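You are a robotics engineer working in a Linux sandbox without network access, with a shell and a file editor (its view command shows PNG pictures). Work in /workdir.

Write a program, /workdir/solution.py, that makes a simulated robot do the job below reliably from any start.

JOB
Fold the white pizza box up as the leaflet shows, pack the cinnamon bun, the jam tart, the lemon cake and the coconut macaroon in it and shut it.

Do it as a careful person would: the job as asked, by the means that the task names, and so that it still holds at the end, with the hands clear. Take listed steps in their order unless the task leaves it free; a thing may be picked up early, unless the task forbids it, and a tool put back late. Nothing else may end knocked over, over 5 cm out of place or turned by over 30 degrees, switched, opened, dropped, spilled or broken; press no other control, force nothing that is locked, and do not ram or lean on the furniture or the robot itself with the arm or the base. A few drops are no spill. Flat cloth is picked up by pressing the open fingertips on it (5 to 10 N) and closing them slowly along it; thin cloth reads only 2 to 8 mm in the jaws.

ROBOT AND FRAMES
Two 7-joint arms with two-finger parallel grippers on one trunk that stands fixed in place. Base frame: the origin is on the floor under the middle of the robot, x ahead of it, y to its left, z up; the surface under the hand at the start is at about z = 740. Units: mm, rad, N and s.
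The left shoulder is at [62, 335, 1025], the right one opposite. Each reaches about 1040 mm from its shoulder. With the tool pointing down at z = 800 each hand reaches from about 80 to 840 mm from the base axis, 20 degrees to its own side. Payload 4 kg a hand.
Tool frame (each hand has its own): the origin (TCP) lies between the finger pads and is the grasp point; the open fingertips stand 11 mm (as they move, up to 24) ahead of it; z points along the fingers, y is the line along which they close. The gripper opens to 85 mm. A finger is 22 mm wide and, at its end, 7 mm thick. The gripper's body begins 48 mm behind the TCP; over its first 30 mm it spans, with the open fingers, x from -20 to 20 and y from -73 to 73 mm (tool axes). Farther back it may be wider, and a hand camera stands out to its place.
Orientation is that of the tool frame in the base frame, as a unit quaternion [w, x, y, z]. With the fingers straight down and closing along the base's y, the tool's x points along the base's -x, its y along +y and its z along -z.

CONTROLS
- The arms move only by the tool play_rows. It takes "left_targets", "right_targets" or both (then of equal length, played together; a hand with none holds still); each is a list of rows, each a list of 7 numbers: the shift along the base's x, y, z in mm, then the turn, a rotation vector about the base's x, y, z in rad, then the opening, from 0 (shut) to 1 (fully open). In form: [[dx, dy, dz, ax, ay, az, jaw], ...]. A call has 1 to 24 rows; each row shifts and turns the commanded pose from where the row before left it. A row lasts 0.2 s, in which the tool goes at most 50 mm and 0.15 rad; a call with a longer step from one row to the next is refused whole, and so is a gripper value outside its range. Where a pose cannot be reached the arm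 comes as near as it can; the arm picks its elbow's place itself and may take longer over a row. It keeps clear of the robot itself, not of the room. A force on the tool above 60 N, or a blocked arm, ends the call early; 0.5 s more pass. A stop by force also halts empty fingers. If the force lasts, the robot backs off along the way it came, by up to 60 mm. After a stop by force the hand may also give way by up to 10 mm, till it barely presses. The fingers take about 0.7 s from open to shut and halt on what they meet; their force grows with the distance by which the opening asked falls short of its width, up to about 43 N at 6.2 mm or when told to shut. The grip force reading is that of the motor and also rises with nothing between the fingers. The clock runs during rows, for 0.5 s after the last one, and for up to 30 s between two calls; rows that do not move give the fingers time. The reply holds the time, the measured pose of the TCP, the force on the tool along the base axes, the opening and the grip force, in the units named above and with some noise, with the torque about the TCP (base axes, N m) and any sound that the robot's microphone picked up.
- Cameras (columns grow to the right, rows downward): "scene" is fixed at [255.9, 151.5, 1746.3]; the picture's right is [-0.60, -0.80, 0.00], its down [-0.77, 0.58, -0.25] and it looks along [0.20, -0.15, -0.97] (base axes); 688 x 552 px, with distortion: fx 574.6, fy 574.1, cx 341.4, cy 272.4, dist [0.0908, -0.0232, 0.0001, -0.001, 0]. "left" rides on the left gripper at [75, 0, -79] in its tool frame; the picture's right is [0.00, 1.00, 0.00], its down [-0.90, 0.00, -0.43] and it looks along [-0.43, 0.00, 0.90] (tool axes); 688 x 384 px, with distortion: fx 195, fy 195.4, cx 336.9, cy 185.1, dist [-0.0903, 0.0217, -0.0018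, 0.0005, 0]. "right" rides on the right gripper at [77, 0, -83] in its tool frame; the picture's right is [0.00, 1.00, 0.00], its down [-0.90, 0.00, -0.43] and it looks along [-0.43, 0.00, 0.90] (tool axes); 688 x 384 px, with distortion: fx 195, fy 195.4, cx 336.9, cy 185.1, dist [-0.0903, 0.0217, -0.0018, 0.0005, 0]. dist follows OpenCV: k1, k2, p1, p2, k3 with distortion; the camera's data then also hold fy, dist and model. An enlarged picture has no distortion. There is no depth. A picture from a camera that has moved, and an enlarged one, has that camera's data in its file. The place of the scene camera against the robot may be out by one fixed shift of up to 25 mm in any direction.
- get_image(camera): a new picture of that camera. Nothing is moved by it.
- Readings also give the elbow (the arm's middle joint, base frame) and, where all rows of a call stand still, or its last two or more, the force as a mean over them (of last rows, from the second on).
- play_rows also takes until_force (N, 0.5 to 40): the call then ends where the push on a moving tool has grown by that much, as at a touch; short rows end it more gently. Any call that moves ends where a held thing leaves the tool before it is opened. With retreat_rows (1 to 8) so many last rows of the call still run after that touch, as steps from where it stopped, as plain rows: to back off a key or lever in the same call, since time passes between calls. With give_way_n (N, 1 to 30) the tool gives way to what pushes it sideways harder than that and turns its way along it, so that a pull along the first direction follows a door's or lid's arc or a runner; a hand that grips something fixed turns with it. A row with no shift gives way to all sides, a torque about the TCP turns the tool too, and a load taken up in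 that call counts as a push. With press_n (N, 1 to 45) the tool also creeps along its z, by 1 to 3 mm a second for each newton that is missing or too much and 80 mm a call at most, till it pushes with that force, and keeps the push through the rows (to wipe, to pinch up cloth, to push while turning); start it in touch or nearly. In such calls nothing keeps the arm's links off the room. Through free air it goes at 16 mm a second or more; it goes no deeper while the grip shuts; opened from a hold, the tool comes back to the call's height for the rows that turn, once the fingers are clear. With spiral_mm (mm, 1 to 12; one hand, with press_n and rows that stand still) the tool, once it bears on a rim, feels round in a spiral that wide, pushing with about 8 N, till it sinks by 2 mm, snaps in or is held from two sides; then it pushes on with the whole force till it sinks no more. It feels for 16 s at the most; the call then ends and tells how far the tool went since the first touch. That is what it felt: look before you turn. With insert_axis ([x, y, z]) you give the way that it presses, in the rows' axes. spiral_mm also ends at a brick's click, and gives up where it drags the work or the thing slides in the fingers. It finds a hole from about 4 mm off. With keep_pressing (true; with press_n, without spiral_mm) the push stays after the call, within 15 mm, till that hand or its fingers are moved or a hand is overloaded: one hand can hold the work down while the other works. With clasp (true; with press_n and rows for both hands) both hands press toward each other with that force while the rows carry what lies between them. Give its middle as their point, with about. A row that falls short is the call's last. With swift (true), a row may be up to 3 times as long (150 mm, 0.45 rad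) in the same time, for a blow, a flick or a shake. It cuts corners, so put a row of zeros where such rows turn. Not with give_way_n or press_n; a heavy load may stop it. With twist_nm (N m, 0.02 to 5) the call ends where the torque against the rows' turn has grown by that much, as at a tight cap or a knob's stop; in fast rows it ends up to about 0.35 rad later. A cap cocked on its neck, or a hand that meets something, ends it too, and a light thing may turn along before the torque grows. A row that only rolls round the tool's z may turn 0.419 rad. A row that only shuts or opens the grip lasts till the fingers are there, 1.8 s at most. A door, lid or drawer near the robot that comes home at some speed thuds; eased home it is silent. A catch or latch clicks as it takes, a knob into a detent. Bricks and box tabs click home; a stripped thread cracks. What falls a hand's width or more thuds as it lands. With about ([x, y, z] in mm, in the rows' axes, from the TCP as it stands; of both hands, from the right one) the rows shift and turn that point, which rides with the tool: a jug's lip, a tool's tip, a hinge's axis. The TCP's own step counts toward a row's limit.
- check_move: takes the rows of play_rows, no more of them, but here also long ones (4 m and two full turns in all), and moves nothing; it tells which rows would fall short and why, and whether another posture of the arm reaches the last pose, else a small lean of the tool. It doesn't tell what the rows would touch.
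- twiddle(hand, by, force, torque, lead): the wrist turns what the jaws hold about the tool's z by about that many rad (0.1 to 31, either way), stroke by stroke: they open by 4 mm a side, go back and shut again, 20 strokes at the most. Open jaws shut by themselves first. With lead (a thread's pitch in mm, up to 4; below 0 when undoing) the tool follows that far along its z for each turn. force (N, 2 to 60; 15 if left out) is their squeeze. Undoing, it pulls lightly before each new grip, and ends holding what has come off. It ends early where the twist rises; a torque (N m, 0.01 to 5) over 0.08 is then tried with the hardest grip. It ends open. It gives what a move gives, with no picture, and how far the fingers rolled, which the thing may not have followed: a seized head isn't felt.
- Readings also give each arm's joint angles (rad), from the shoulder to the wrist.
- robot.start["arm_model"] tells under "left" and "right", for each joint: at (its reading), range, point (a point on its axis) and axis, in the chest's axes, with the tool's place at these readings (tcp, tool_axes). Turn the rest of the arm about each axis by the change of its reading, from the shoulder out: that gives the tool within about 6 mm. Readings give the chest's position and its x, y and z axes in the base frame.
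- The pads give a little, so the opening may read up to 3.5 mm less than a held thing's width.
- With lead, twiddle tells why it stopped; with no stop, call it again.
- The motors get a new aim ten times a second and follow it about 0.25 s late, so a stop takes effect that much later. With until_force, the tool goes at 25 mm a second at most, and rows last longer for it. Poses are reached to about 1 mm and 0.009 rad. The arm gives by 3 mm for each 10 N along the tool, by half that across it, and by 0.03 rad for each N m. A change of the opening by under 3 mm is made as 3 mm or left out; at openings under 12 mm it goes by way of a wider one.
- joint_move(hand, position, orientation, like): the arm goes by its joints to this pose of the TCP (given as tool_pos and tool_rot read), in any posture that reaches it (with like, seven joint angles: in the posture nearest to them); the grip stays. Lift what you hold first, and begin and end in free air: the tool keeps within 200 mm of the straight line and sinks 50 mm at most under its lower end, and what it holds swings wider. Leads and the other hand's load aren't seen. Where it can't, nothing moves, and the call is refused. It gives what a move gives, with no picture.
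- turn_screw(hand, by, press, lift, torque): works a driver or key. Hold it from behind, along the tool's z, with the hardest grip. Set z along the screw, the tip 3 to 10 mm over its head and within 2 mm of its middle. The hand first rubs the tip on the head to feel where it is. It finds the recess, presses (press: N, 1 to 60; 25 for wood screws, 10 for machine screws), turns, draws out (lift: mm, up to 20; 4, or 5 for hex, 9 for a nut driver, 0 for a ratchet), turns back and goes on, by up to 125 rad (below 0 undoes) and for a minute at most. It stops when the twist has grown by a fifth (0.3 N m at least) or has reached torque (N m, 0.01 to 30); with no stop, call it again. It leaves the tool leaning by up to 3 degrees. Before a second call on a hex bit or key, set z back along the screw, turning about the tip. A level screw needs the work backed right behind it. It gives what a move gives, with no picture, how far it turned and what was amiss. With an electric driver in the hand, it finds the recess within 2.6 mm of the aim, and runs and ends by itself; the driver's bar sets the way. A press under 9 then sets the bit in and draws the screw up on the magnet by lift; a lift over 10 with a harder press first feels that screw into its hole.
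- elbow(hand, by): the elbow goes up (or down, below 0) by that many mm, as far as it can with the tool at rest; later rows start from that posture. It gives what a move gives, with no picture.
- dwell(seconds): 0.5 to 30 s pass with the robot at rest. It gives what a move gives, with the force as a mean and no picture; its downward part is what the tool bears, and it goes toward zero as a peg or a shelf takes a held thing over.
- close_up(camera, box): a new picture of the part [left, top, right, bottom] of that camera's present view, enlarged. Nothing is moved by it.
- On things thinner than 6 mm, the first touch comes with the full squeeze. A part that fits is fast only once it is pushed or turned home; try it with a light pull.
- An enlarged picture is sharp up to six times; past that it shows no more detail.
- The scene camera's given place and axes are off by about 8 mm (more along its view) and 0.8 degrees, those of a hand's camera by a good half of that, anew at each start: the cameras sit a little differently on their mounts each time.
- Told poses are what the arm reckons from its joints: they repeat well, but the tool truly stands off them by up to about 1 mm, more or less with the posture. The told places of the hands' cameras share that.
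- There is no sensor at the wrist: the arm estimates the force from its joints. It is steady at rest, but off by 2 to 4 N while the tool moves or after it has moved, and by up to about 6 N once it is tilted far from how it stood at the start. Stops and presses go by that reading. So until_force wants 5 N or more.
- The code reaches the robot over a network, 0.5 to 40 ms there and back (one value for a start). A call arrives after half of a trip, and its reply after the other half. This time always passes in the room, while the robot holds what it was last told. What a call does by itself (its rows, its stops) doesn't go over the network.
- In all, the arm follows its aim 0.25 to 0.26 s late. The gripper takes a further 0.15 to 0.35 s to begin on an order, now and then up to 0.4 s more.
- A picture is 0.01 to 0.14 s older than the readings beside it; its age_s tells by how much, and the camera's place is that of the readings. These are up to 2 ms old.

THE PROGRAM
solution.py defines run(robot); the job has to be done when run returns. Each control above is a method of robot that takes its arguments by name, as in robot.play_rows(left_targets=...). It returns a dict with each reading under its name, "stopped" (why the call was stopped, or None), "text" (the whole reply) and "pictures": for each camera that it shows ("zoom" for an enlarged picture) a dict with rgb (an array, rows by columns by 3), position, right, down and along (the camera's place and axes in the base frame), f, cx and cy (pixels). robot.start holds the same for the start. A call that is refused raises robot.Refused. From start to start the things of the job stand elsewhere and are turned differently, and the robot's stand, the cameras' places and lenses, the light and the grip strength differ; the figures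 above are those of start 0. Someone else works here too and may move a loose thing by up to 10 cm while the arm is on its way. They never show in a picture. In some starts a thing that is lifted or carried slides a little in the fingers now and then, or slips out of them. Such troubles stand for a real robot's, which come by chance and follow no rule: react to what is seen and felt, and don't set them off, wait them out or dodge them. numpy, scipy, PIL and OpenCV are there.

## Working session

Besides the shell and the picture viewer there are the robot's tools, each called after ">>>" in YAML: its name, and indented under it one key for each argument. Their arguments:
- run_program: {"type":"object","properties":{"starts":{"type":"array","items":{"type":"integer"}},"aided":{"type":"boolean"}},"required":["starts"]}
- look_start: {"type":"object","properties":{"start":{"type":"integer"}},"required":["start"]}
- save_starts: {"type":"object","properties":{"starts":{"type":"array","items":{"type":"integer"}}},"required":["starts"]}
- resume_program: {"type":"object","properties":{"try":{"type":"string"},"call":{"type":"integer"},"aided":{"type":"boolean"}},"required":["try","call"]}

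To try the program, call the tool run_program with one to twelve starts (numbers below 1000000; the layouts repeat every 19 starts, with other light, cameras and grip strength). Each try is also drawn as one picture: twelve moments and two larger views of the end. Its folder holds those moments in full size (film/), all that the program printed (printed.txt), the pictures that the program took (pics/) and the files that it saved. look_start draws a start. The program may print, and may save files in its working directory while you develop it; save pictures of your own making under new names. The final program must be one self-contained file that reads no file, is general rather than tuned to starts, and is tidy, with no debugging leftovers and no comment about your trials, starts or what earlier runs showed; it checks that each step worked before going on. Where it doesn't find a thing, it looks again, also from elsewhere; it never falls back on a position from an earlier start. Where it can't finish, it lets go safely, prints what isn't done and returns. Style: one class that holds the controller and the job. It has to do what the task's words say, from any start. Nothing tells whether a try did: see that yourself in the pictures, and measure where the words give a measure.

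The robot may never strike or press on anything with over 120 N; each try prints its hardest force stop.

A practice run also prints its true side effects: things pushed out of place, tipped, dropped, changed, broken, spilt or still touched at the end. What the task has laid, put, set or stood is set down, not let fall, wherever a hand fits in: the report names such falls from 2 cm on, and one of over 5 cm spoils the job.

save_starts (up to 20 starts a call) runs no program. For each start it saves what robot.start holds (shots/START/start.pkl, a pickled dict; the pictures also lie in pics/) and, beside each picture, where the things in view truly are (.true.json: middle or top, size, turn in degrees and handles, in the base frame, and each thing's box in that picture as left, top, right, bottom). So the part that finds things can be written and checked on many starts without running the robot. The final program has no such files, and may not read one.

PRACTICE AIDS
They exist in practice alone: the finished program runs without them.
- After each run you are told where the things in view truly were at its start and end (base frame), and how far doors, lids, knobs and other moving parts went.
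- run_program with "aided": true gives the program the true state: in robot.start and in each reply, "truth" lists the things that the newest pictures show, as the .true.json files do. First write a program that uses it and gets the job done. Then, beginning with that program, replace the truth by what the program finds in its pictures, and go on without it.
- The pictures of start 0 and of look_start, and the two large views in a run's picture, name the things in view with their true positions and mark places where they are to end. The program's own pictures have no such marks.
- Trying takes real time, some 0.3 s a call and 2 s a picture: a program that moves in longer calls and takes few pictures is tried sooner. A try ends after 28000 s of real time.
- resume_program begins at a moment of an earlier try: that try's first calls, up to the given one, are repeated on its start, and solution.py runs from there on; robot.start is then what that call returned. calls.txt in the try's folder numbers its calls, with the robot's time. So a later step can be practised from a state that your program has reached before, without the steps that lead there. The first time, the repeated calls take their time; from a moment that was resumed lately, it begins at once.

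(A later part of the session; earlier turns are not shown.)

```bash
cd /workdir; cat src/p6_job.py; cat dev/aid.py dev/e1.py dev/mk.sh
```

```text
    # ---------------------------------------------------------------- the leaflet's steps

    def side_needs(self, side):
        """The spaces (x, y, radius) that raising a side needs, and the spots that the hands' wrists have to reach."""
        return [(side * 140, y, 20) for y in (-20, 30)], [(self.aft, side * 135, 0)] * 3

    def tray_needs(self):
        spaces = [(x, y, 20) for x in (-105, 105) for y in (-115, 115)] + [(-150, y, 15) for y in (-140, -60, 60)]
        reaches = [(self.aft, -100, 125), (self.aft, 100, 125), (self.fore, -80, -125), (self.fore, 0, -45),
                   (self.fore, 0, -190)]
        return spaces + [(0, -205, 25), (-60, -185, 20), (60, -185, 20)], reaches

    def lid_needs(self):
        spaces = [(135, 200, 15), (-150, 170, 15), (-150, 260, 15), (0, 345, 25), (0, -120, 20), (80, -100, 20),
                  (-80, -100, 20), (-150, -60, 15), (-150, 60, 15)]
        return spaces, [(self.fore, 0, 20), (self.aft, 0, 330), (self.aft, 0, 82)] + [
            (self.aft, side * 122, 200) for side in (1, -1)] * 3

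    def stand_up(self, name, held_at, least, top):
        """Raises a side or a wing and overbends it till it rests at the angle least or more."""
        y = held_at + 35
        for _ in range(5):
            self.hold(self.fore, held_at)
            self.inspect(self.aft, y + 65, BACK, name)
            if self.angles[name] >= least:
                return
            if self.angles[name] > 60:
                top = min(top + (least + 3 - self.angles[name]) / 0.6, 168)
            if self.angles[name] < 12:
                self.angles[name] = 0.5 * self.lift_edge(self.aft, name, y - 5, 40)
                self.look(self.aft, name)
            if self.angles[name] >= 12:
                self.bend(self.aft, name, y, top)
                self.angles[name] = 0.58 * top
        raise JobFailed(f'a {name[0]} does not stay up')

    def fold_sides(self):
        """Raises the handier side, draws the box by it to a good place and raises the other one."""
        def trouble(side):
            spot = self.origin + self.axes @ (side * 140, 0, 0)
            span = np.linalg.norm((spot - SHOULDER[self.aft])[:2])
            room = self.room[tuple(((spot[:2] - CHART_LOW) / CHART_PITCH).astype(int))]
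            twist = abs(wrapped(self.box[2] + BACK - azimuth_of(spot - SHOULDER[self.aft])))
            return 2 * max(40 - room, 0) + abs(span - np.clip(span, 320, 620)) + 2 * max(twist - 150, 0)

        first = min((1, -1), key=trouble)
        self.stand_up(('side', first), -30, 85, 153)
        target = self.best_place([(1, *self.side_needs(-first)), (1, *self.tray_needs()), (0.1, *self.lid_needs())])
        if np.any(target != self.box):
            self.let_go()
            self.retire(self.fore)
            above, wall = (self.pose(self.aft, (first * 76.5, 20, z), down(BACK), 40) for z in (75, 20))
            self.move(self.aft, above, above, wall, step=25)
            self.grip(self.aft, 0)
            self.slide_box(self.aft, target)
            self.grip(self.aft, 40)
            self.move(self.aft, self.risen(self.aft, 90), self.pose(self.aft, (0, 90, 140), down(BACK)))
        self.stand_up(('side', -first), -30, 85, 153)

    def fold_ears(self):
        for kind, hand, holder, end, least in (('back ear', self.aft, self.fore, 1, 88),
                                               ('front ear', self.fore, self.aft, -1, 80)):
            if self.holder == hand:
                self.let_go()
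                self.move(hand, self.pose(hand, (0, 150 * end, 130), down(90 * end)))
            for side in (1, -1):
                name, top = (kind, side), least + 78
                for attempt in range(5):
                    self.hold(holder, -30 * end)
                    self.inspect(hand, 70 * end, 90 * end, name)
                    if self.angles[name] >= least - attempt:
                        break
                    self.turn_ear(hand, name, top + 5 * attempt)
                    self.angles[name] = least
                else:
                    raise JobFailed(f'a {kind} does not stay turned in')

    def take_end(self, hand, name, holder, held_at):
        """Lifts the panel at one end of the blank far enough to pinch it, and pinches it."""
        for _ in range(4):
            self.hold(holder, held_at)
            self.inspect(hand, PANELS[name].hinge[1], FAR, name)
            if self.angles[name] < 17:
                self.angles[name] = 0.5 * self.lift_edge(hand, name, 0, 55)
                self.look(hand, name)
            if self.angles[name] >= 17:
                if self.scoop(hand, name):
                    return
                self.grip(hand, 36)
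        raise JobFailed('an end of the blank cannot be lifted')

    def raise_front(self):
        hand = self.fore
        self.take_end(hand, 'inner', self.aft, 30)
        self.move(hand, *[self.end_pose(hand, 'inner', chain, max(30 - chain / 2, 0)) for chain in range(10, 101, 10)],
                  step=10)
        self.log('hoist', [hand])
        self.wait(4)
        self.move(hand, *[self.pose(hand, (0, -82, 80), down(FAR), 70)] * 4,
                  self.pose(hand, (0, -90, 115), down(FAR), 70), step=15)
        self.angles.update(front=54, inner=18)
        self.inspect(hand, -120, FAR, 'front', 'inner')

    def crease_inner(self):
        """Pushes the front wall upright and the inner wall over the ears."""
        def at(y, z, force=0):
            return self.pose(self.fore, (0, y, z), down(FAR), push=-force * UP)

        self.move(self.fore, at(-155, 115), at(-155, 45), step=25)
        self.move(self.fore, at(-125, 42), at(-95, 48), at(-85, 66), at(-68, 76), at(-52, 70), at(-42, 57), step=10)
        self.log('over', [self.fore])
        self.move(self.fore, at(-43, 45, 5), at(-46, 38, 6), step=6)
        self.log('down', [self.fore])
        self.wait(5)
        self.move(self.fore, at(-46, 58), at(-70, 80), at(-100, 90), at(-130, 110), step=15)
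        self.angles.update(front=54, inner=55)
        self.inspect(self.fore, -120, FAR, 'front', 'inner')

    def roll_inner(self):
        """With one finger against the front wall, hooks the inner wall down with the other and squeezes."""
        hand = self.fore

        def at(y, z, lean, opening):
            axes = down(FAR, lean, FRONT)
            return self.pose(hand, (0, y, z), axes, opening, (0, -np.sign(axes[1, 1]) * opening / 2, 0))

        self.move(hand, *[at(-185, 100, 0, 85)] * 3, at(-150, 60, 55, 85), at(-135, 36, 55, 85), step=30)
        self.move(hand, at(-107, 35, 55, 85), at(-95, 42, 55, 85), at(-82, 44, 55, 85), step=8)
        self.move(hand, *[at(-82, 44, 55, opening) for opening in (77, 69, 61, 53, 46, 46)])
        self.log('hook', [hand])
        for part in (((-30, 44), (-15, 41), (0, 38)), ((15, 35), (30, 32), (45, 32)), ((55, 29), (63, 26))):
            path = []
            for dip, height in part:
                c, s, _ = unit(dip)
                y, z = 2.7 + 36 * c + 1.5 * s, 57 - 36 * s + 1.5 * c - height
                path.append(at(-82, height - 2, max(0, azimuth_of((y, z))), np.hypot(y, z)))
            self.move(hand, *path, step=3, swing=4.5)
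            self.log('roll', [hand])
        self.move(hand, at(-83, 12, 0, 20), step=4)
        self.log('deep', [hand])
        for y, opening in ((-83, 16), (-83, 12), (-82, 8)):
            self.move(hand, *[at(y, 12, 0, opening)] * 3)
        self.log('squeezed', [hand])

    def press_tabs(self):
        """Keeps the double wall squeezed and presses on its top till the tabs click into their slots."""
        self.move(self.fore, *[self.pose(self.fore, (0, -78, 12), down(FAR), 22)] * 3)
        self.move(self.fore, self.pose(self.fore, (-45, -78.4, 13), down(FAR), 22), step=10)
        self.grip(self.fore, 6)
        self.log('cage', [self.fore])
        self.let_go()
        axes = down(BACK, 35, BACK)
        self.move(self.aft, self.pose(self.aft, (45, -20, 80), axes), self.pose(self.aft, (45, -84, 70), axes), step=15)
        for force in (15, 25, 32, 39):
            self.move(self.aft, self.pose(self.aft, (45, -84, 58), axes, push=-force * UP), step=3)
            self.log('press')
        self.wait(3)
        self.move(self.aft, *[self.pose(self.aft, (45, y, z), axes) for y, z in ((-84, 60), (-84, 70), (20, 90))],
                  step=15)
        self.move(self.aft, self.pose(self.aft, (0, 200, 150), down(BACK)))
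        self.angles.update({name: 90.0 for name in ('front', 'top', 'inner')})
        self.angles.update({(kind, side): 90.0 for kind in ('side', 'front ear') for side in (1, -1)})

    def fold_front(self):
        self.raise_front()
        self.crease_inner()
        self.roll_inner()
        self.press_tabs()
        target = self.best_place([(1, *self.lid_needs())])
        if np.any(target != self.box):
            self.retire(self.aft)
            self.slide_box(self.fore, target)
        self.grip(self.fore, 50)
        self.inspect(self.fore, -60, FAR, 'front')
        if self.angles['front'] < 82:
            raise JobFailed('the tabs are not in their slots')

    def fold_back(self):
        """Creases the back wall by standing the lid up, lays the lid down again and creases its flap."""
        hand = self.aft
        self.take_end(hand, 'flap', self.fore, 168)
        self.angles['flap'] = 60.0
        self.hold(self.fore, -20)
        self.move(hand, *[self.end_pose(hand, 'flap', chain, max(30 - chain, 0)) for chain in range(5, 91, 5)], step=20)
        self.log('hoist')
        self.wait(3)
        self.move(hand, *[self.end_pose(hand, 'flap', chain, 0) for chain in range(85, -1, -5)], step=20)
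        self.move(hand, self.end_pose(hand, 'flap', 0, -20), step=5)
        self.log('flap')
        self.wait(4)
        self.move(hand, *[self.end_pose(hand, 'flap', 0, 20)] * 2)
        self.angles['flap'] = 70.0
        self.hold(self.fore, 168)
        self.grip(hand, 30)
        self.move(hand, self.pose(hand, (0, 310, 75), down(FAR, 20, BACK), 30), step=20)
        self.angles['flap'] = 64.0

    def lid_pose(self, back, lid, radius):
        """Shut fingers behind the lid, so far from its hinge, with the back wall and the lid at these angles."""
        along, under = slope(BACK, back + lid)
        point = (0, 81.6, CARD / 2) + 49 * slope(BACK, back)[0] + radius * along + under * (0, 9, 3)
        return self.pose(self.aft, point, down(FAR, 20, BACK))

    def fold_lid(self):
        """Folds the wings, raises the lid again and creases its hinge."""
        hand = self.aft
        for side in (1, -1):
            self.stand_up(('wing', side), 168, 89, 158)
        self.inspect(hand, 280, FAR, 'flap')
        above = self.pose(hand, (0, 310, 75), down(FAR, 20, BACK), 44)
        self.move(hand, above, above, self.end_pose(hand, 'flap', 0, 20, 44), step=25)
        self.grip(hand, 0)
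        self.log('pinch', [hand])
        self.hold(self.fore, -20)
        self.move(hand, *[self.end_pose(hand, 'flap', chain, 20 - 0.8 * chain) for chain in range(5, 61, 5)], step=20)
        self.log('hoist')
        self.wait(2)
        self.move(hand, *[self.end_pose(hand, 'flap', chain, 20 - 0.8 * chain) for chain in range(55, 24, -5)], step=20)
        self.grip(hand, 50)
        self.move(hand, self.risen(hand, 170))
        self.log('rel', [])
        axes = down(FAR, 20, BACK)
        self.move(hand, *[self.pose(hand, (0, 330, 170), axes)] * 2, self.pose(hand, (0, 315, 20), axes))
        self.move(hand, *[self.pose(hand, (0, 85, -25) + 202 * slope(BACK, back)[0], axes)
                          for back in (13, 20, 30, 40, 50, 60)],
                  *[self.lid_pose(back, lid, 140) for back, lid in ((70, 0), (80, 0), (90, 0), (90, 25))], step=20)
        self.log('creased', [hand])
        self.wait(5)
        self.move(hand, *[self.lid_pose(back, 0, 140) for back in (90, 75, 60, 45, 35)],
                  self.pose(hand, (0, 300, 130), axes), self.pose(hand, (0, 300, 220), axes), step=20)
        self.angles.update(back=44.0, lid=8.0)
        self.let_go()
        self.retire(self.aft)

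    # ---------------------------------------------------------------- packing and shutting

    def pack(self, name, width, corner):
        hand = 'left'
        camera = -135 if corner[0] == corner[1] else 135
        self.inspect(hand, -20, FAR, 'back')
        axes = down(camera)
        spot = self.find_pastry(hand, name, axes)

        def at(point, z, opening):
            return self.pose(hand, (*point[:2], z), axes, opening)

        self.move(hand, at(spot, 55, width + 14), at(spot, 13, width + 14), step=20)
        self.grip(hand, width - 7)
        self.log('grip ' + name, [hand])
        place = np.array(corner) * 27.5 + (0, 1)
        self.move(hand, at(spot, 25, width - 7), step=6)
        self.record(hand, 'held')
        self.move(hand, at(spot, 64, width - 7), at(place, 64, width - 7), step=20)
        self.record(hand, 'above')
        self.move(hand, at(place, 14, width - 7), at(place, 7, width - 7), step=10)
        self.log('placed', [hand])
        self.grip(hand, width + 4)
        self.move(hand, at(place, 70, width + 4), step=15)
        self.log(f'left {self.axes.T @ (self.T[name]["centre"] - self.origin)}', [])

    def shut(self):
        fore, aft = self.fore, self.aft

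        def finger(y, z, lean):
            return self.pose(fore, (0, y, z), down(FRONT, lean, FRONT), pad=(-11, 0, 0))

        def astride(gap, lean=None, opening=None):
            along, under = slope(FRONT, gap)
            point = (0, 81.6, 50.5) + 70 * along - CARD / 2 * under
            _, y, z = point - (0, 84, 27)
            axes = down(FAR, azimuth_of((-y, z)) if lean is None else lean, BACK)
            opening = min(85, np.hypot(y, z)) if opening is None else opening
            return self.pose(aft, point, axes, opening, (0, -np.sign(axes[1, 1]) * opening / 2, 0))

        self.retire(aft)
        self.inspect(fore, -40, FAR, 'back')
        self.move(fore, finger(-105, 90, 35), finger(-105, 38, 35), finger(-83, 38, 35), step=25)
        self.move(aft, *[self.pose(aft, (0, 300, z), down(FAR, 20, BACK)) for z in (230, 110)])
        self.move(aft, *[self.lid_pose(*stage) for stage in (
            (35, 0, 140), (45, 5, 135), (55, 8, 125), (70, 5, 120), (80, 5, 120), (90, 5, 120), (90, 15, 115),
            (90, 30, 100), (90, 45, 85), (90, 66, 72))], step=20)
        self.log('push')
        self.move(aft, *[astride(24, 20, opening) for opening in np.linspace(0, 85, 12)], astride(24), step=10)
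        self.move(fore, finger(-110, 38, 35), finger(-112, 72, 8), step=15)
        self.record(fore, 'ajar')
        self.move(fore, finger(-95, 70, 8), finger(-82, 63, 8), finger(-67, 57, 8), step=5)
        self.log('tuck')
        self.move(aft, astride(18), astride(11), step=4, until_force=20)
        self.log('in')
        self.move(fore, finger(-100, 60, 8), step=15)
        self.record(fore, 'in')
        self.move(aft, astride(5), astride(0), step=4, until_force=20)
        self.log('down', [aft])
        self.wait(6)
        here = self.aim[aft]
        self.move(aft, *[here._replace(place=here.place + self.axes @ away) for away in ((0, 10, 5), (0, 60, 80))],
                  step=10)
        self.retire(aft)
        self.angles.update(back=90.0, lid=90.0, flap=88.0)
        self.inspect(fore, -60, FAR, 'lid')
        self.move(fore, self.pose(fore, (0, -130, 80), down(FRONT, 20, FRONT)))
        self.record(fore, 'shut')
        self.retire(fore)
        self.wait(10)
        self.log('end', [])

    def work(self):
        self.survey()
        self.fold_sides()
        self.fold_ears()
        self.fold_front()
        self.fold_back()
        self.fold_lid()
        self.pack_all()
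        self.shut()

    def pack_all(self):
        self.retire('right')
        for (name, width), corner in zip(PASTRIES.items(), ((-1, 1), (1, -1), (1, 1), (-1, -1))):
            self.pack(name, width, corner)


# ================= dev aid
import pickle, time, traceback
np.set_printoptions(precision=1,suppress=True,linewidth=200)
TN={'front':'front wall','top':'wall top','inner':'inner wall','back':'back wall','lid':'lid','flap':'lid flap'}
SH={'front':'FW','top':'WT','inner':'IW','back':'BW','lid':'LID','flap':'FL'}
for sd,w in((1,'right'),(-1,'left')):
    for k,n,h in(('side','side','S'),('front ear','front ear','FE'),('back ear','back ear','BE'),('wing','lid wing','W')):
        TN[k,sd]=w+' '+n; SH[k,sd]='nf'[sd<0]+h
class Aid(BoxPacker):
    def __init__(s,robot):
        s.n=0; s.T={}; s.f=open('log.txt','w'); s.t0=time.time(); s.pre={}; s.k=0
        if 'left_tool_pos' not in robot.start: robot.start.update(robot.dwell(seconds=.5))
        super().__init__(robot); s.note(robot.start)
    def note(s,r):
        s.fresh=set()
        for t in r.get('truth',[]): s.T[t['name']]=t; s.fresh.add(t['name'])
    def call(s,name,**k):
        s.n+=1
        try: r=super().call(name,**k)
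        except Exception as e: s.say('   !! refused',name,str(e)[:200]); raise
        s.note(r)
        ex=[l for l in r['text'].split('\n') if not l.startswith(('left_','right_','chest','time_s','stops so far')) and 'of its own' not in l and 'joints allow' not in l and l!='taken']
        if ex: s.say('   !',s.n,name,[f.name for f in traceback.extract_stack()[-6:-1] if f.name not in('play','move','wrap')],str(ex)[:260])
        return r
    def say(s,*a): print(*a,file=s.f,flush=True)
    def tname(s,k): return 'white pizza box '+TN[k if s.fore=='left' or isinstance(k,str) else (k[0],-k[1])]
    def tang(s,fresh=False): return {k:s.T[s.tname(k)]['now'] for k in TN if s.tname(k) in (s.fresh if fresh else s.T)}
    def tbox(s):
        b=s.T['white pizza box']; A={**s.angles,**s.tang()}; F=folded(A); m=1 if s.fore=='left' else -1
        P=[(0,0)];Q=[b['centre'][:2]]
        for k in s.tang(True):
            R,t=F[k]; pn=PANELS[k]
            if k in('front','back',('side',1),('side',-1),'lid','flap','top','inner') and (pn.parent=='floor' or pn.parent in s.tang(True)):
                P.append((R@[*pn.hinge,1.5]+t)[:2]*[m,1]); Q.append(s.T[s.tname(k)]['pivot'][:2])
        P=np.array(P)@[1,1j];Q=np.array(Q)@[1,1j]
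        z=((Q-Q.mean())*np.conj(P-P.mean())).sum()+3300*np.exp(1j*np.radians(b['yaw'])); z/=abs(z); c=Q.mean()-z*P.mean()
        return np.array([c.real,c.imag,np.degrees(np.angle(z))%360])
    def log(s,m,hs=None):
        o=f"{s.n} {m} "
        for h in (SHOULDER if hs is None else hs):
            o+=f"{h[0]}{s.tip(h)} P{s.push(h).round().astype(int)}"+(f" w{s.state[h+'_opening']:.1f}/{s.state[h+'_finger_force']:.1f} " if s.state[h+'_opening']>.2 else ' ')
        if 'white pizza box' in s.T:
            b=s.tbox(); A=s.tang(True); d=s.axes.T@[*(b-s.box)[:2],0]; tl=s.T['white pizza box']['tilt']
            o+=f"box({d[0]:.1f},{d[1]:.1f},{wrapped(b[2]-s.box[2]):.1f}{f' tilt{tl}' if tl else ''}) "
            ch={k:v for k,v in A.items() if abs(v-s.pre.get(k,0))>1.4}; s.pre.update(ch)
            o+=' '.join(f'{SH[k]}{v:.0f}' for k,v in ch.items())
        s.say(o)
    def record(s,hand,tag=''):
        pic=s.call('get_image',camera=hand)['pictures'][hand]; s.k+=1
        d={k:v for k,v in pic.items() if k!='rgb'}; d['png']=cv2.imencode('.png',pic['rgb'])[1]
        d.update(hand=hand,tag=tag,n=s.n,fore=s.fore,tools={h:tuple(s.measured(h)) for h in SHOULDER},elbow={h:s.state[h+'_elbow'] for h in SHOULDER},box=None if s.box is None else s.box.copy(),angles=dict(s.angles),mount={h:v.copy() for h,v in s.mount.items()})
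        if 'white pizza box' in s.T: d.update(tbox=s.tbox(),tang=s.tang(),fresh=list(s.tang(True)),T={k:v for k,v in s.T.items() if not k.startswith('white pizza box ')})
        pickle.dump(d,open(f'r_{s.n:03d}_{hand[0]}.pkl','wb'))
        return pic
    def picture(s,hand):
        return s.view_of(hand,s.record(hand,'/'.join(f.name for f in traceback.extract_stack()[-6:-1] if f.name not in('run','stages','<listcomp>','<module>','wrap'))),{h:s.measured(h) for h in SHOULDER})
    def stages(s,names,res=None):
        import glob
        if s.state['time_s']>0.01 and res:
            s.__dict__.update(pickle.load(open(glob.glob(f'/workdir/runs/{res}/s_{names[0]}.pkl')[0],'rb'))); s.aim={h:Pose(*v) for h,v in s.aim.items()}
        try:
            for n in names:
                pickle.dump({k:v if k!='aim' else {h:tuple(a) for h,a in v.items()} for k,v in s.__dict__.items() if k not in('robot','f','state','t0')},open(f's_{n}.pkl','wb'))
                s.say(f'== {n} call {s.n} t {s.state["time_s"]}'); getattr(s,n)()
        except Exception as e:
            s.say('FAILED',repr(e) if isinstance(e,JobFailed) else traceback.format_exc())
        s.say('real',round(time.time()-s.t0),'sim',s.state['time_s'])
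class Truth(Aid):
    def look(s,hand,*creases):
        s.record(hand,'look/'+'/'.join(f.name for f in traceback.extract_stack()[-3:-1])); s.log('look',[])
        s.box=s.box+(s.tbox()-s.box)*[1,1,0]+[0,0,wrapped(s.tbox()[2]-s.box[2])]; s.angles.update(s.tang(True))
    def find_pastry(s,hand,name,axes):
        s.retire(hand); s.record(hand,'board')
        p=s.axes.T@(s.T[name]['centre']-s.origin); s.move(hand,s.pose(hand,(*(p-60*axes[:,0])[:2],70),axes,PASTRIES[name]+14)); s.record(hand,'pastry')
        return s.axes.T@(s.T[name]['centre']-s.origin)
ALL=['survey','fold_sides','fold_ears','fold_front','fold_back','fold_lid','pack_all','shut']
def run(robot):
    Truth(robot).stages(ALL)
#!/bin/bash
cd /workdir; cat src/p[0-6]*.py > dev/sol.py; cat dev/sol.py dev/aid.py dev/e1.py > solution.py; python3 dev/mock.py
```

```bash
cd /workdir; cat dev/lg.py dev/rec.py dev/t1.py dev/mock.py dev/mockx.py; ls runs | tail -12; cat runs/035_start8/log.txt | cut -c1-250
```

```text
import sys,glob,re
a=sys.argv[1:]; runs=sorted(glob.glob('/workdir/runs/*')); n=runs[-1].split('/')[-1][:3]
if a and a[0].startswith('@'): n=a.pop(0)[1:]
pat=a[0] if a else '.'
for d in glob.glob(f'/workdir/runs/{n}'+('' if 'start' in n else '*')):
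    print('#####',d.split('/')[-1]); on=len(a)<2
    for l in open(d+'/log.txt'):
        if l.startswith('==') and len(a)>1: on=bool(re.search(a[1],l))
        if on and re.search(pat,l): print(re.sub(r'\[ +','[',re.sub(' +',' ',l.rstrip())).replace('. ',' ').replace(' ]',']'))
import glob,pickle,cv2,numpy as np,sys,time
np.set_printoptions(precision=2,suppress=True,linewidth=200)
def load(run,tag=None,hand=None):
    out=[]
    for f in sorted(glob.glob(f'/workdir/runs/{run}/r_*.pkl')):
        d=pickle.load(open(f,'rb'))
        if tag and not d['tag'].startswith(tag): continue
        if hand and d['hand']!=hand: continue
        d['rgb']=cv2.imdecode(d['png'],1); d['run']=f.split('/')[-2]; out.append(d)
    return out
def tile(ims,c,name='s',W=None,labels=None):
    W=W or min(ims[0].shape[1],1900//c); H=int(W*max(i.shape[0]/i.shape[1] for i in ims)); o=[]
    for j,im in enumerate(ims):
        if im.ndim==2: im=np.dstack([im]*3)
        k=min(W/im.shape[1],H/im.shape[0]); im=cv2.resize(np.ascontiguousarray(im[:,:,::-1]).astype(np.uint8),None,fx=k,fy=k,interpolation=cv2.INTER_AREA)[:H,:W]
        z=np.zeros((H,W,3),np.uint8); z[:im.shape[0],:im.shape[1]]=im
        if labels: cv2.putText(z,str(labels[j]),(4,H-6),0,.5,(0,255,255),1)
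        o.append(z)
    while len(o)%c: o.append(o[0]*0)
    cv2.imwrite(f'/workdir/pics/{name}.png',np.vstack([np.hstack(o[i:i+c]) for i in range(0,len(o),c)]))
from rec import *
from sol import *
def fake(r):
    s=BoxPacker.__new__(BoxPacker); s.mount={h:np.zeros(6) for h in SHOULDER}; s.fore=r['fore']; s.aft='left' if s.fore=='right' else 'right'
    s.angles={n:0. for n,p in PANELS.items() if p.parent}; s.box=np.array([450.,-150,180]); return s
def V(r): return BoxPacker.view_of(r['hand'],r,r['tools'])
if __name__=='__main__':
  ims=[]
  for st in (3,4,7,8,15,16,17,18):
    R=load(f'033_start{st}'); s=fake(R[-1]); W=[V(r) for r in R]; t=time.time()
    sc=s.search(W[:4],(250,-450),(730,250),np.arange(0,360,2.5)); b0=s.box.copy(); t1=time.time()-t
    q=s.fit(W[4:],mounts=True,spans=(14,10,6,4,3,3))
    print(st,round(sc,2),b0-R[-1]['tbox'],s.box-R[-1]['tbox'],np.array(q),s.mount['left'],s.mount['right'],round(t1,1),round(time.time()-t,1))
    b=s.box.copy(); o=[]
    for w in W[4:]:
        s.box=b.copy(); s.fit([w]); o.append(s.box-b)
    print('    ',abs(np.array(o)).max(0)); s.box=b
    s.chart(W); ims.append(np.clip(np.where(s.room>0,100+s.room,0),0,255)[::-1,::-1])
  tile(ims,4)
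import os,sys,runpy
sys.path.insert(0,'/workdir/dev')
from rec import *
from scipy.spatial.transform import Rotation as Rot
os.makedirs('/tmp/mock',exist_ok=True); os.chdir('/tmp/mock')
G=runpy.run_path('/workdir/solution.py'); G=dict(G); R=load('033_start4')
import json
class Mock:
    class Refused(Exception): pass
    def __init__(s):
        s.start=pickle.load(open('/workdir/shots/4/start.pkl','rb')); s.s=dict(s.start); s.s.pop('pictures'); s.s['text']=''
        s.start['truth']=[t for c in('scene','left','right') for t in json.load(open(f'/workdir/shots/4/pics/000_{c}.true.json'))['things']]; s.i={'left':0,'right':0}
    def play_rows(s,**k):
        json.dumps(k)
        for h in('left','right'):
            rows=k.get(h+'_targets')
            if rows is None: continue
            assert 1<=len(rows)<=24
            for r in rows:
                assert np.linalg.norm(r[:3])<=50 and np.linalg.norm(r[3:6])<=.15 and 0<=r[6]<=1,r
                s.s[h+'_tool_pos']=list(np.add(s.s[h+'_tool_pos'],r[:3])); s.s[h+'_tool_rot']=np.roll((Rot.from_rotvec(r[3:6])*Rot.from_quat(np.roll(s.s[h+'_tool_rot'],-1))).as_quat(),1); s.s[h+'_opening']=max(2.8,r[6]*85)
            n=len(rows)
        s.s['time_s']+=.2*n+.5; return dict(s.s)
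    def dwell(s,seconds): assert .5<=seconds<=30; s.s['time_s']+=seconds; return dict(s.s)
    def joint_move(s,hand,position,orientation,like): json.dumps([position,orientation,like]); s.s[hand+'_tool_pos']=position; s.s[hand+'_tool_rot']=orientation; return dict(s.s)
    def get_image(s,camera):
        L=[r for r in R if r['hand']==camera]; s.i[camera]+=1; r=L[min(s.i[camera]-1,len(L)-1)]
        return dict(text='',stopped=None,pictures={camera:{k:r[k] for k in s.start['pictures']['left']}})
B=G['BoxPacker']; le=B.lift_edge
B.lift_edge=lambda s,*a:(le(s,*a),45)[1]
exec(open('/workdir/dev/mockx.py').read())
G['Dry']=type('Dry',(G.get('Truth',B),),X)
d=G['Dry'](Mock())
if 'Truth' in G:
    d.stages(G['ALL']); L=open('log.txt').read(); print(L[L.find('FAILED'):] if 'FAILED' in L else L.split('\n')[-2],d.n,d.k)
else: d.work(); print('ok')
X={}
033_start18
033_start3
033_start4
033_start7
033_start8
034_start16
034_start18
034_start3
034_start8
035_start18
035_start3
035_start8
== survey call 0 t 0.0
21 survey [0.9800000190734863, 0.9800000190734863, 0.9800000190734863, 0.9800000190734863, 0.9900000095367432, 0.9300000071525574] box(0.3,-0.5,-0.0) 
== fold_sides call 21 t 38.4
23 look box(0.3,-0.6,-0.0) 
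26 hold l[  1.1 -31.4   7.7] P[  1  -3 -23] box(-0.1,-0.1,-0.0) 
28 look box(0.1,-0.2,-0.1) 
32 push l[  1.2 -31.6   7.7] P[  7  -2 -24] r[128.1   1.   -0.9] P[-15   0  -4] box(-1.4,-0.5,0.8) 
 |-1 r46 N15 T-4 |3 r45 N14 T-2 |8 r44 N14 T-0 |13 r44 N15 T2 |27 r33 N2 T-1
38 look box(-4.6,-1.4,2.1) 
40 look box(-0.1,0.0,0.1) 
44 push l[  3.7 -33.5   7.6] P[  5   0 -25] r[126.7   1.2  -0.7] P[-15  -1  -4] box(-3.0,-1.7,1.3) 
 |-1 r45 N15 T-4 |3 r44 N14 T0 |8 r44 N12 T0 |22 r33 N1 T-0
49 look box(-5.4,-2.4,2.2) 
51 look box(-0.1,0.0,0.1) 
55 push l[  6.1 -34.5   7.6] P[  7   0 -24] r[125.2   1.8   0.3] P[-13   0  -4] box(-4.5,-2.5,2.4) 
 |0 r43 N13 T-4 |5 r43 N13 T1 |11 r41 N14 T2 |15 r41 N16 T4 |24 r41 N15 T3 |36 r41 N14 T5 |46 r42 N16 T6
63 look box(-6.5,-3.2,3.2) nS15
65 bent r[39.  -0.4 44.2] P[ -5   4 -38] box(-25.2,-15.6,11.2) nS111 nFE-13
71 look box(-24.0,-15.9,11.7) nS57 nFE-0
74 hold l[  0.6 -31.8   7.9] P[  0  -2 -23] box(0.0,0.0,0.0) 
76 look box(0.0,0.0,-0.0) 
78 bent r[50.1  3.5 26.7] P[-14   0 -13] box(-1.8,-0.8,0.4) nS142 nFE-14 nBE-14
83 look box(-2.1,-0.8,0.6) nS85 nFE-11 nBE-11
85 bent r[48.9  3.8 24.1] P[-18  -2 -17] box(-1.7,-0.2,0.7) nS147 nFE-28 nBE-28
FAILED JobFailed('a side does not stay up')
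real 297 sim 135.2
```

```bash
cd /workdir; cat runs/035_start18/log.txt | cut -c1-250 | head -50; echo; python3 dev/lg.py @035_start3 '.' 'fold_sides|pack_all' | cut -c1-250
```

```text
== survey call 0 t 0.0
21 survey [0.9300000071525574, 0.9700000286102295, 0.949999988079071, 0.9599999785423279, 0.9399999976158142, 0.9599999785423279] box(-0.5,0.4,-0.1) 
== fold_sides call 21 t 38.9
23 look box(-0.5,0.4,-0.1) 
26 hold r[  2.1 -30.1   6.3] P[ -4   3 -19] box(0.1,0.0,0.0) 
28 look box(0.1,0.0,0.0) 
32 push l[-129.8    0.7    0.1] P[15 -1 -3] r[  2.1 -29.8   6.2] P[-10   3 -30] box(-0.1,-0.0,0.1) 
 |0 r48 N15 T-3 |0 r47 N15 T1 |4 r46 N14 T3 |8 r46 N16 T4 |12 r46 N14 T5 |16 r46 N15 T6 |27 r46 N13 T6 |36 r46 N15 T6 |47 r46 N14 T4
42 look box(1.9,0.4,0.8) fS17
44 bent l[-53.7   5.3  29.4] P[ 6 -2 -8] box(0.0,-0.1,-0.0) fS139 fFE-8 fBE-8
49 look box(0.7,-0.3,0.3) fS82 fFE-4 fBE-4
51 bent l[-48.9   4.7  28.6] P[  5  -6 -18] box(0.0,-0.1,0.0) fS144 fFE-19 fBE-19
56 look box(0.2,-0.1,0.0) fS90 fFE-25 fBE-25
   ! 61 play_rows ['stages', 'fold_sides', 'slide_box'] ['left hand out of reach, approached as far as the arm can: row 1 (row 1: the arm would meet the other arm; short by 5.0 mm and 0.017 rad)']
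61 slid [ 379.2 -202.6   12.4] [ 409.2 -212.6    0. ] l[-42.1  43.9  19.4] P[-3 -1  0] w2.7/36.2 box(28.5,8.7,11.8) 
65 look box(28.5,8.7,11.8) 
68 hold r[  0.9 -30.7   6.5] P[ -4   4 -16] box(-0.3,0.1,0.1) 
70 look box(-0.3,0.2,0.1) 
74 push l[127.8   3.   -0.2] P[-16  -2  -3] r[ -1.9 -30.2   6.1] P[  3   5 -26] box(-3.3,1.0,-0.5) 
 |-0 r46 N16 T-3 |2 r45 N14 T0 |7 r45 N14 T2 |11 r44 N15 T3 |23 r34 N2 T1
80 look box(-5.0,1.0,-1.1) 
82 look box(0.2,0.0,0.0) 
86 push l[130.9   1.8  -0.1] P[-16   1  -2] r[  2.  -30.9   6.2] P[ 10  -3 -38] box(0.0,-0.1,0.0) 
 |-0 r49 N16 T-2 |1 r49 N16 T2 |5 r49 N15 T4 |9 r49 N13 T6 |19 r36 N-0 T2
92 look box(-0.4,-0.3,-0.2) 
94 look box(0.0,0.0,0.0) 
98 push l[131.5   1.6  -0.1] P[-16   0  -3] r[  2.3 -30.7   6.2] P[ 10  -4 -38] box(0.0,0.0,0.0) 
 |-0 r50 N16 T-3 |1 r49 N15 T1 |5 r50 N15 T3 |8 r49 N15 T4 |18 r40 N3 T-1
104 look box(0.0,0.0,0.0) 
106 look box(0.0,0.0,0.0) 
110 push l[131.6   1.5  -0.1] P[-16   2  -2] r[  2.4 -30.9   6.2] P[ 10  -4 -38] box(0.0,0.0,0.0) 
 |-0 r50 N16 T-2 |2 r49 N15 T1 |6 r49 N15 T3 |9 r49 N15 T5 |20 r39 N2 T1
116 look box(-0.0,-0.0,-0.1) 
118 look box(0.1,0.0,-0.1) 
122 push l[131.4   2.   -0.1] P[-15   1  -3] r[  2.3 -31.3   6.2] P[  9  -4 -38] box(0.0,-0.1,-0.0) 
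 |-0 r49 N15 T-3 |1 r49 N16 T2 |5 r49 N15 T4 |8 r49 N16 T4 |21 r32 N0 T-1
128 look box(0.0,-0.1,-0.0) 
FAILED JobFailed('a side does not stay up')
real 406 sim 188.2

##### 035_start3
== fold_sides call 21 t 38.5
23 look box(0.2,-0.9,-0.0)
26 hold l[2.2 -30.5 6.6] P[-1 1 -26] box(-0.6,0.1,0.0)
28 look box(-0.6,0.1,0.0)
32 push l[2.4 -30.7 6.7] P[6 1 -30] r[129.3 0.1 -0.2] P[-15 -1 -2] box(-0.2,-0.2,0.1)
 |-0 r47 N15 T-2 |3 r47 N15 T0 |8 r47 N13 T3 |13 r47 N14 T4 |17 r46 N14 T5 |27 r45 N14 T6 |36 r45 N16 T7 |47 r45 N15 T7
41 look box(-2.4,-1.1,0.7) nS17
43 bent r[51.7 3.8 26.5] P[-12 0 -13] box(-1.5,-0.3,0.4) nS142 nFE-13 nBE-13
48 look box(-1.5,-0.3,0.4) nS85 nFE-12 nBE-12
50 bent r[50.1 5 24.6] P[-15 -3 -16] box(-0.2,-0.0,0.1) nS147 nFE-27 nBE-27
55 look box(-0.4,-0.0,0.2) nS92 nFE-32 nBE-32
60 slid [503.6 -276.6 178.1] [463.6 -166.6 180] r[75 20.4 18.5] P[1 -1 0] w2.9/32.1 box(-1.1,-0.1,-0.5) nS90
64 look box(-1.3,-1.1,0.0)
67 hold l[2.2 -30 6.5] P[0 0 -29] box(0.0,0.0,0.0)
69 look box(0.0,0.0,0.0)
73 push l[2.3 -30.1 6.4] P[-8 1 -33] r[-130.4 0.3 -0.5] P[16 0 -3] box(0.1,-0.1,-0.1)
 |-1 r48 N16 T-3 |1 r48 N16 T1 |5 r48 N16 T2 |10 r48 N15 T4 |13 r48 N15 T5 |19 r48 N16 T6 |27 r48 N15 T5 |35 r48 N14 T5 |43 r48 N15 T7
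83 look box(0.1,-0.1,-0.1) fS17
85 bent r[-53.7 5.8 28.4] P[12 0 -8] box(0.4,0.0,-0.2) fS140 fFE-9 fBE-9
90 look box(0.6,0.1,-0.2) fS83 fFE-6 fBE-6
92 bent r[-49.7 5.5 27.5] P[9 -1 -19] box(0.0,0.0,0.0) fS145 fFE-21 fBE-21
97 look box(0.0,0.0,0.0) fS91 fFE-31 fBE-31
== pack_all call 306 t 520.1
309 look box(0.4,-2.4,0.4)
315 grip cinnamon bun l[58.6 -287.7 8.7] P[1 1 -8] w42.9/7.2 box(0.1,0.0,-0.1) LID9
320 placed l[-26.5 29.9 4.1] P[1 1 -1] w42.4/4.7 box(0.0,-0.0,-0.0) BW42
322 left [-27 30.8 13] box(0.0,-0.0,-0.0)
324 look box(0.0,0.0,0.0)
330 grip jam tart l[88.7 -209 8.5] P[0 1 -6] w42.4/6.2 box(0.1,-0.0,-0.1)
 ! 331 play_rows ['stages', 'pack_all', 'pack'] ['stopped in row 2 (left hand): the held thing left the tool; the commanded pose is now the measured one']
336 placed l[26.1 -25.9 9.9] P[1 1 -6] w44.0/2.8 box(-27.4,83.7,9.7)
338 left [26.1 -26.3 10] box(-27.4,83.7,9.7)
340 look box(-27.6,84.6,9.7)
346 grip lemon cake l[-51.2 -339.6 10] P[1 1 -3] w41.9/3.4 box(-0.0,-0.9,0.1)
 ! 351 play_rows ['stages', 'pack_all', 'pack'] ['left hand out of reach, approached as far as the arm can: row 2 (row 2: the arm would meet the other arm; short by 10.0 mm and 0.0 rad)']
351 placed l[26.7 27.9 55.8] P[0 1 -2] w41.9/3.9 box(0.0,-0.9,-0.0) BW40
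353 left [25.7 31.6 14] box(0.0,-0.9,-0.0)
355 look box(0.1,-0.9,-0.1)
361 grip coconut macaroon l[-7.9 -267.4 10.9] P[0 0 -3] w41.6/2.7 box(-0.1,-0.0,0.1)
366 placed l[-28 -26.6 7.2] P[1 1 0] w41.6/2.1 box(-0.1,0.1,0.0)
368 left [-26.6 -25.3 15] box(-0.1,0.1,0.0)
```

```bash
cd /workdir; for f in runs/02[5-9]*/log.txt runs/03*/log.txt; do grep -H '^ *|' $f | sed 's/runs\///; s/\/log.txt//' | cut -c1-190; done | head -90
```

```text
025_start12: | 0/0 r37.8 N1 T-0.5
025_start12: | 0/0 r26.9 N17 T-2.0 | 6/4 r26.9 N18 T2.1 | 14/10 r26.9 N18 T5.0 | 27/18 r27.3 N16 T8.1 | 42/29 r29.1 N15 T8.3
025_start12: | -0/-0 r39.8 N19 T-4.3 | 2/2 r40.0 N17 T1.1 | 7/7 r39.5 N17 T2.4 | 12/12 r39.7 N16 T4.4 | 20/19 r39.2 N16 T5.0 | 29/29 r39.1 N17 T4.6 | 41/41 r39.1 N18 T3.5 | 55/54 r39.3 N18 T
026_start12: | 1/1 r38.5 N17 T-3.0 | 5/5 r38.6 N17 T1.4 | 10/10 r38.6 N17 T4.2 | 15/15 r38.4 N15 T5.2 | 25/24 r38.7 N16 T6.3 | 37/36 r38.5 N17 T6.3 | 52/50 r38.7 N16 T5.7
026_start12: | 0/0 r39.7 N17 T-2.4 | 2/2 r39.6 N17 T0.8 | 7/7 r39.6 N16 T2.4 | 12/12 r39.6 N15 T4.4 | 18/18 r39.3 N17 T6.0 | 28/28 r39.2 N16 T6.7 | 39/38 r39.6 N15 T7.7 | 50/49 r39.5 N14 T7.
026_start12: | -0/0 r40.5 N16 T-2.3 | 4/4 r40.5 N17 T1.0 | 9/10 r40.3 N17 T3.5 | 14/14 r40.2 N16 T3.6 | 19/19 r40.4 N17 T4.1 | 31/31 r40.3 N15 T4.3 | 42/42 r40.0 N14 T2.7 | 54/54 r40.1 N15 T
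035_start18: |0 r48 N15 T-3 |0 r47 N15 T1 |4 r46 N14 T3 |8 r46 N16 T4 |12 r46 N14 T5 |16 r46 N15 T6 |27 r46 N13 T6 |36 r46 N15 T6 |47 r46 N14 T4
035_start18: |-0 r46 N16 T-3 |2 r45 N14 T0 |7 r45 N14 T2 |11 r44 N15 T3 |23 r34 N2 T1
035_start18: |-0 r49 N16 T-2 |1 r49 N16 T2 |5 r49 N15 T4 |9 r49 N13 T6 |19 r36 N-0 T2
035_start18: |-0 r50 N16 T-3 |1 r49 N15 T1 |5 r50 N15 T3 |8 r49 N15 T4 |18 r40 N3 T-1
035_start18: |-0 r50 N16 T-2 |2 r49 N15 T1 |6 r49 N15 T3 |9 r49 N15 T5 |20 r39 N2 T1
035_start18: |-0 r49 N15 T-3 |1 r49 N16 T2 |5 r49 N15 T4 |8 r49 N16 T4 |21 r32 N0 T-1
035_start3: |-0 r47 N15 T-2 |3 r47 N15 T0 |8 r47 N13 T3 |13 r47 N14 T4 |17 r46 N14 T5 |27 r45 N14 T6 |36 r45 N16 T7 |47 r45 N15 T7
035_start3: |-1 r48 N16 T-3 |1 r48 N16 T1 |5 r48 N16 T2 |10 r48 N15 T4 |13 r48 N15 T5 |19 r48 N16 T6 |27 r48 N15 T5 |35 r48 N14 T5 |43 r48 N15 T7
035_start3: |-0 r46 N15 T-2 |3 r46 N15 T-0 |7 r45 N16 T1 |12 r45 N16 T1 |17 r45 N15 T2 |27 r46 N16 T3 |35 r46 N17 T4 |45 r46 N15 T4 |56 r46 N16 T5
035_start3: |-1 r40 N15 T-4 |1 r40 N16 T1 |8 r40 N14 T4 |12 r40 N15 T4 |18 r40 N15 T4 |28 r40 N14 T5 |39 r40 N15 T4 |50 r40 N14 T4 |61 r40 N15 T3
035_start3: |-0 r38 N15 T-2 |3 r37 N15 T2 |8 r37 N14 T3 |15 r37 N14 T6 |25 r37 N14 T6 |37 r37 N16 T6 |52 r38 N17 T7
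035_start3: |-1 r40 N16 T-3 |2 r40 N16 T1 |6 r40 N14 T3 |11 r40 N15 T5 |17 r40 N15 T7 |27 r40 N14 T7 |37 r40 N14 T6 |48 r39 N14 T6
035_start8: |-1 r46 N15 T-4 |3 r45 N14 T-2 |8 r44 N14 T-0 |13 r44 N15 T2 |27 r33 N2 T-1
035_start8: |-1 r45 N15 T-4 |3 r44 N14 T0 |8 r44 N12 T0 |22 r33 N1 T-0
035_start8: |0 r43 N13 T-4 |5 r43 N13 T1 |11 r41 N14 T2 |15 r41 N16 T4 |24 r41 N15 T3 |36 r41 N14 T5 |46 r42 N16 T6
```

```bash
cd /workdir; sed -n 1,45p dev/ops2.py | cut -c1-260; grep -n "^82\|^ *82" runs/035_start18/calls.txt | cut -c1-200; ls runs/035_start18 | head -40
```

```text
def unit(az): return np.array([np.cos(rad(az)),np.sin(rad(az)),0])
class Ops(Dev):
    def give(s,h,f,at=None):
        f=s.B@np.array(f,float); e=(s.aim[h][0] if at is None else at)-[60,335 if h=='left' else -335,0]; e[2]=0; e/=np.linalg.norm(e)
        return .8*f*[1,1,0]+.22*f[2]*e+(.62*f[2]+.22*(f@e))*UP
    def Pf(s,h,p,R,w=0,off=(0,0,0),f=(0,0,0)):
        P=s.P(p,R,w,off); return (P[0]+s.give(h,f,P[0]),P[1],P[2])
    def force(s,h): return -s.B.T@np.array(s.st[h+'_force'])
    def trim(s,F,g=1):
        W={}
        for h,f in F.items():
            m=s.meas(h)[0]; d=s.aim[h][0]+g*s.give(h,np.array(f)-s.force(h))-m; W[h]=[(m+d*min(1,32/np.linalg.norm(d)),*s.aim[h][1:])]
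        s.go(W,step=5)
    def rise(s,h,z=110):
        p,R,w=s.aim[h]; p=p.copy(); p[2]=max(p[2],764+z); return (p,R,w)
    def hold(s,h,xy,R,f=30):
        s.mv(h,s.rise(h,85),s.P((*xy,85),R),s.P((*xy,12),R))
        s.H=(h,(*xy,3+8*abs(R[2,0])+5.5*abs(R[2,1])),R); s.brace((0,0,-f)); s.trim({h:(0,0,-f)})
    def brace(s,f):
        h,p,R=s.H; s.mv(h,s.Pf(h,p,R,f=f),step=6)
    def unhold(s,z=100):
        h,p,R=s.H; p=s.tip(h); R=s.B.T@s.aim[h][1]; s.mv(h,s.P(p,R),s.P(p+[0,0,5],R),s.P(p+[0,0,z],R),step=30)
    def lift(s,h,hinge,az,L,cam,N,key,hf=35,top=36,st=(3.5,6)):
        n=unit(az); R=down(cam); sg=np.sign(R[:,1]@n); off=np.array((0,-5.5*sg,0)); hg=np.array([*hinge,0])
        P=lambda x,z,f=(0,0,0):s.Pf(h,hg+n*x+UP*z,R,0,off,f)
        H=s.H[0]
        s.mv(h,s.rise(h,80),P(L+6,80),P(L+6,8))
        s.mv(h,P(L+6,0,-4*UP),P(L,0,-4*UP),P(L,0,-4*UP-n*N*.6),step=4)
        for _ in range(2): s.trim({h:-n*N-3*UP,H:n*N*.5-hf*UP})
        s.log('push'); o=''
        for i in range(14):
            q=s.tip(h)+R@off-hg; x,z=q@n,q[2]; a=np.arctan2(z,x); u=n*np.cos(a)+UP*np.sin(a); t=UP*np.cos(a)-n*np.sin(a); f=s.force(h)
            o+=f' | {np.degrees(a):.0f}/{s.ang.get(key):.0f} r{np.hypot(x,z):.1f} N{-f@u:.0f} T{f@t:.1f}'
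            if -f@u<N*.3 or a>rad(top): break
            d=s.give(h,-u*(N+f@u))*.7+s.B@(t*(st[0] if a<.25 else st[1]))
            s.mv(h,(s.aim[h][0]+d,*s.aim[h][1:]),step=3.1)
        print(o,file=s.f)
        s.go({h:[P(x,z),P(L+14,z)],H:[(s.aim[H][0]+s.give(H,-n*N*.5+UP*(hf-25)),*s.aim[H][1:])]},step=15); s.log('rel',[])
    def arc(s,h,hinge,az,L,R,angles,T=5):
        n=unit(az); hg=np.array([*hinge,1.5]); W=[]
        pts=np.array([(x,y*k,-z) for x in(-8,8) for k in(1,-1) for y,z in((5.5,0),(11,6.5),(12.5,11))])@R.T
        for a in rad(angles):
            u=n*np.cos(a)+UP*np.sin(a); m=n*np.sin(a)-UP*np.cos(a)
            if a<rad(95):
                c=L*u+1.5*m; p=c+12.5*n; p[2]=max(c[2]-15,0); f=-n*T
82:82 132.9 s get_image
calls.txt
film
film.png
log.txt
pics
printed.txt
r_005_l.pkl
r_006_r.pkl
r_008_l.pkl
r_009_r.pkl
r_011_l.pkl
r_013_l.pkl
r_015_l.pkl
r_017_r.pkl
r_019_r.pkl
r_021_r.pkl
r_023_r.pkl
r_028_l.pkl
r_042_l.pkl
r_049_l.pkl
r_056_l.pkl
r_065_r.pkl
r_070_l.pkl
r_080_l.pkl
r_082_l.pkl
r_092_l.pkl
r_094_l.pkl
r_104_l.pkl
r_106_l.pkl
r_116_l.pkl
r_118_l.pkl
r_128_l.pkl
s_fold_sides.pkl
s_survey.pkl
solution.py
```

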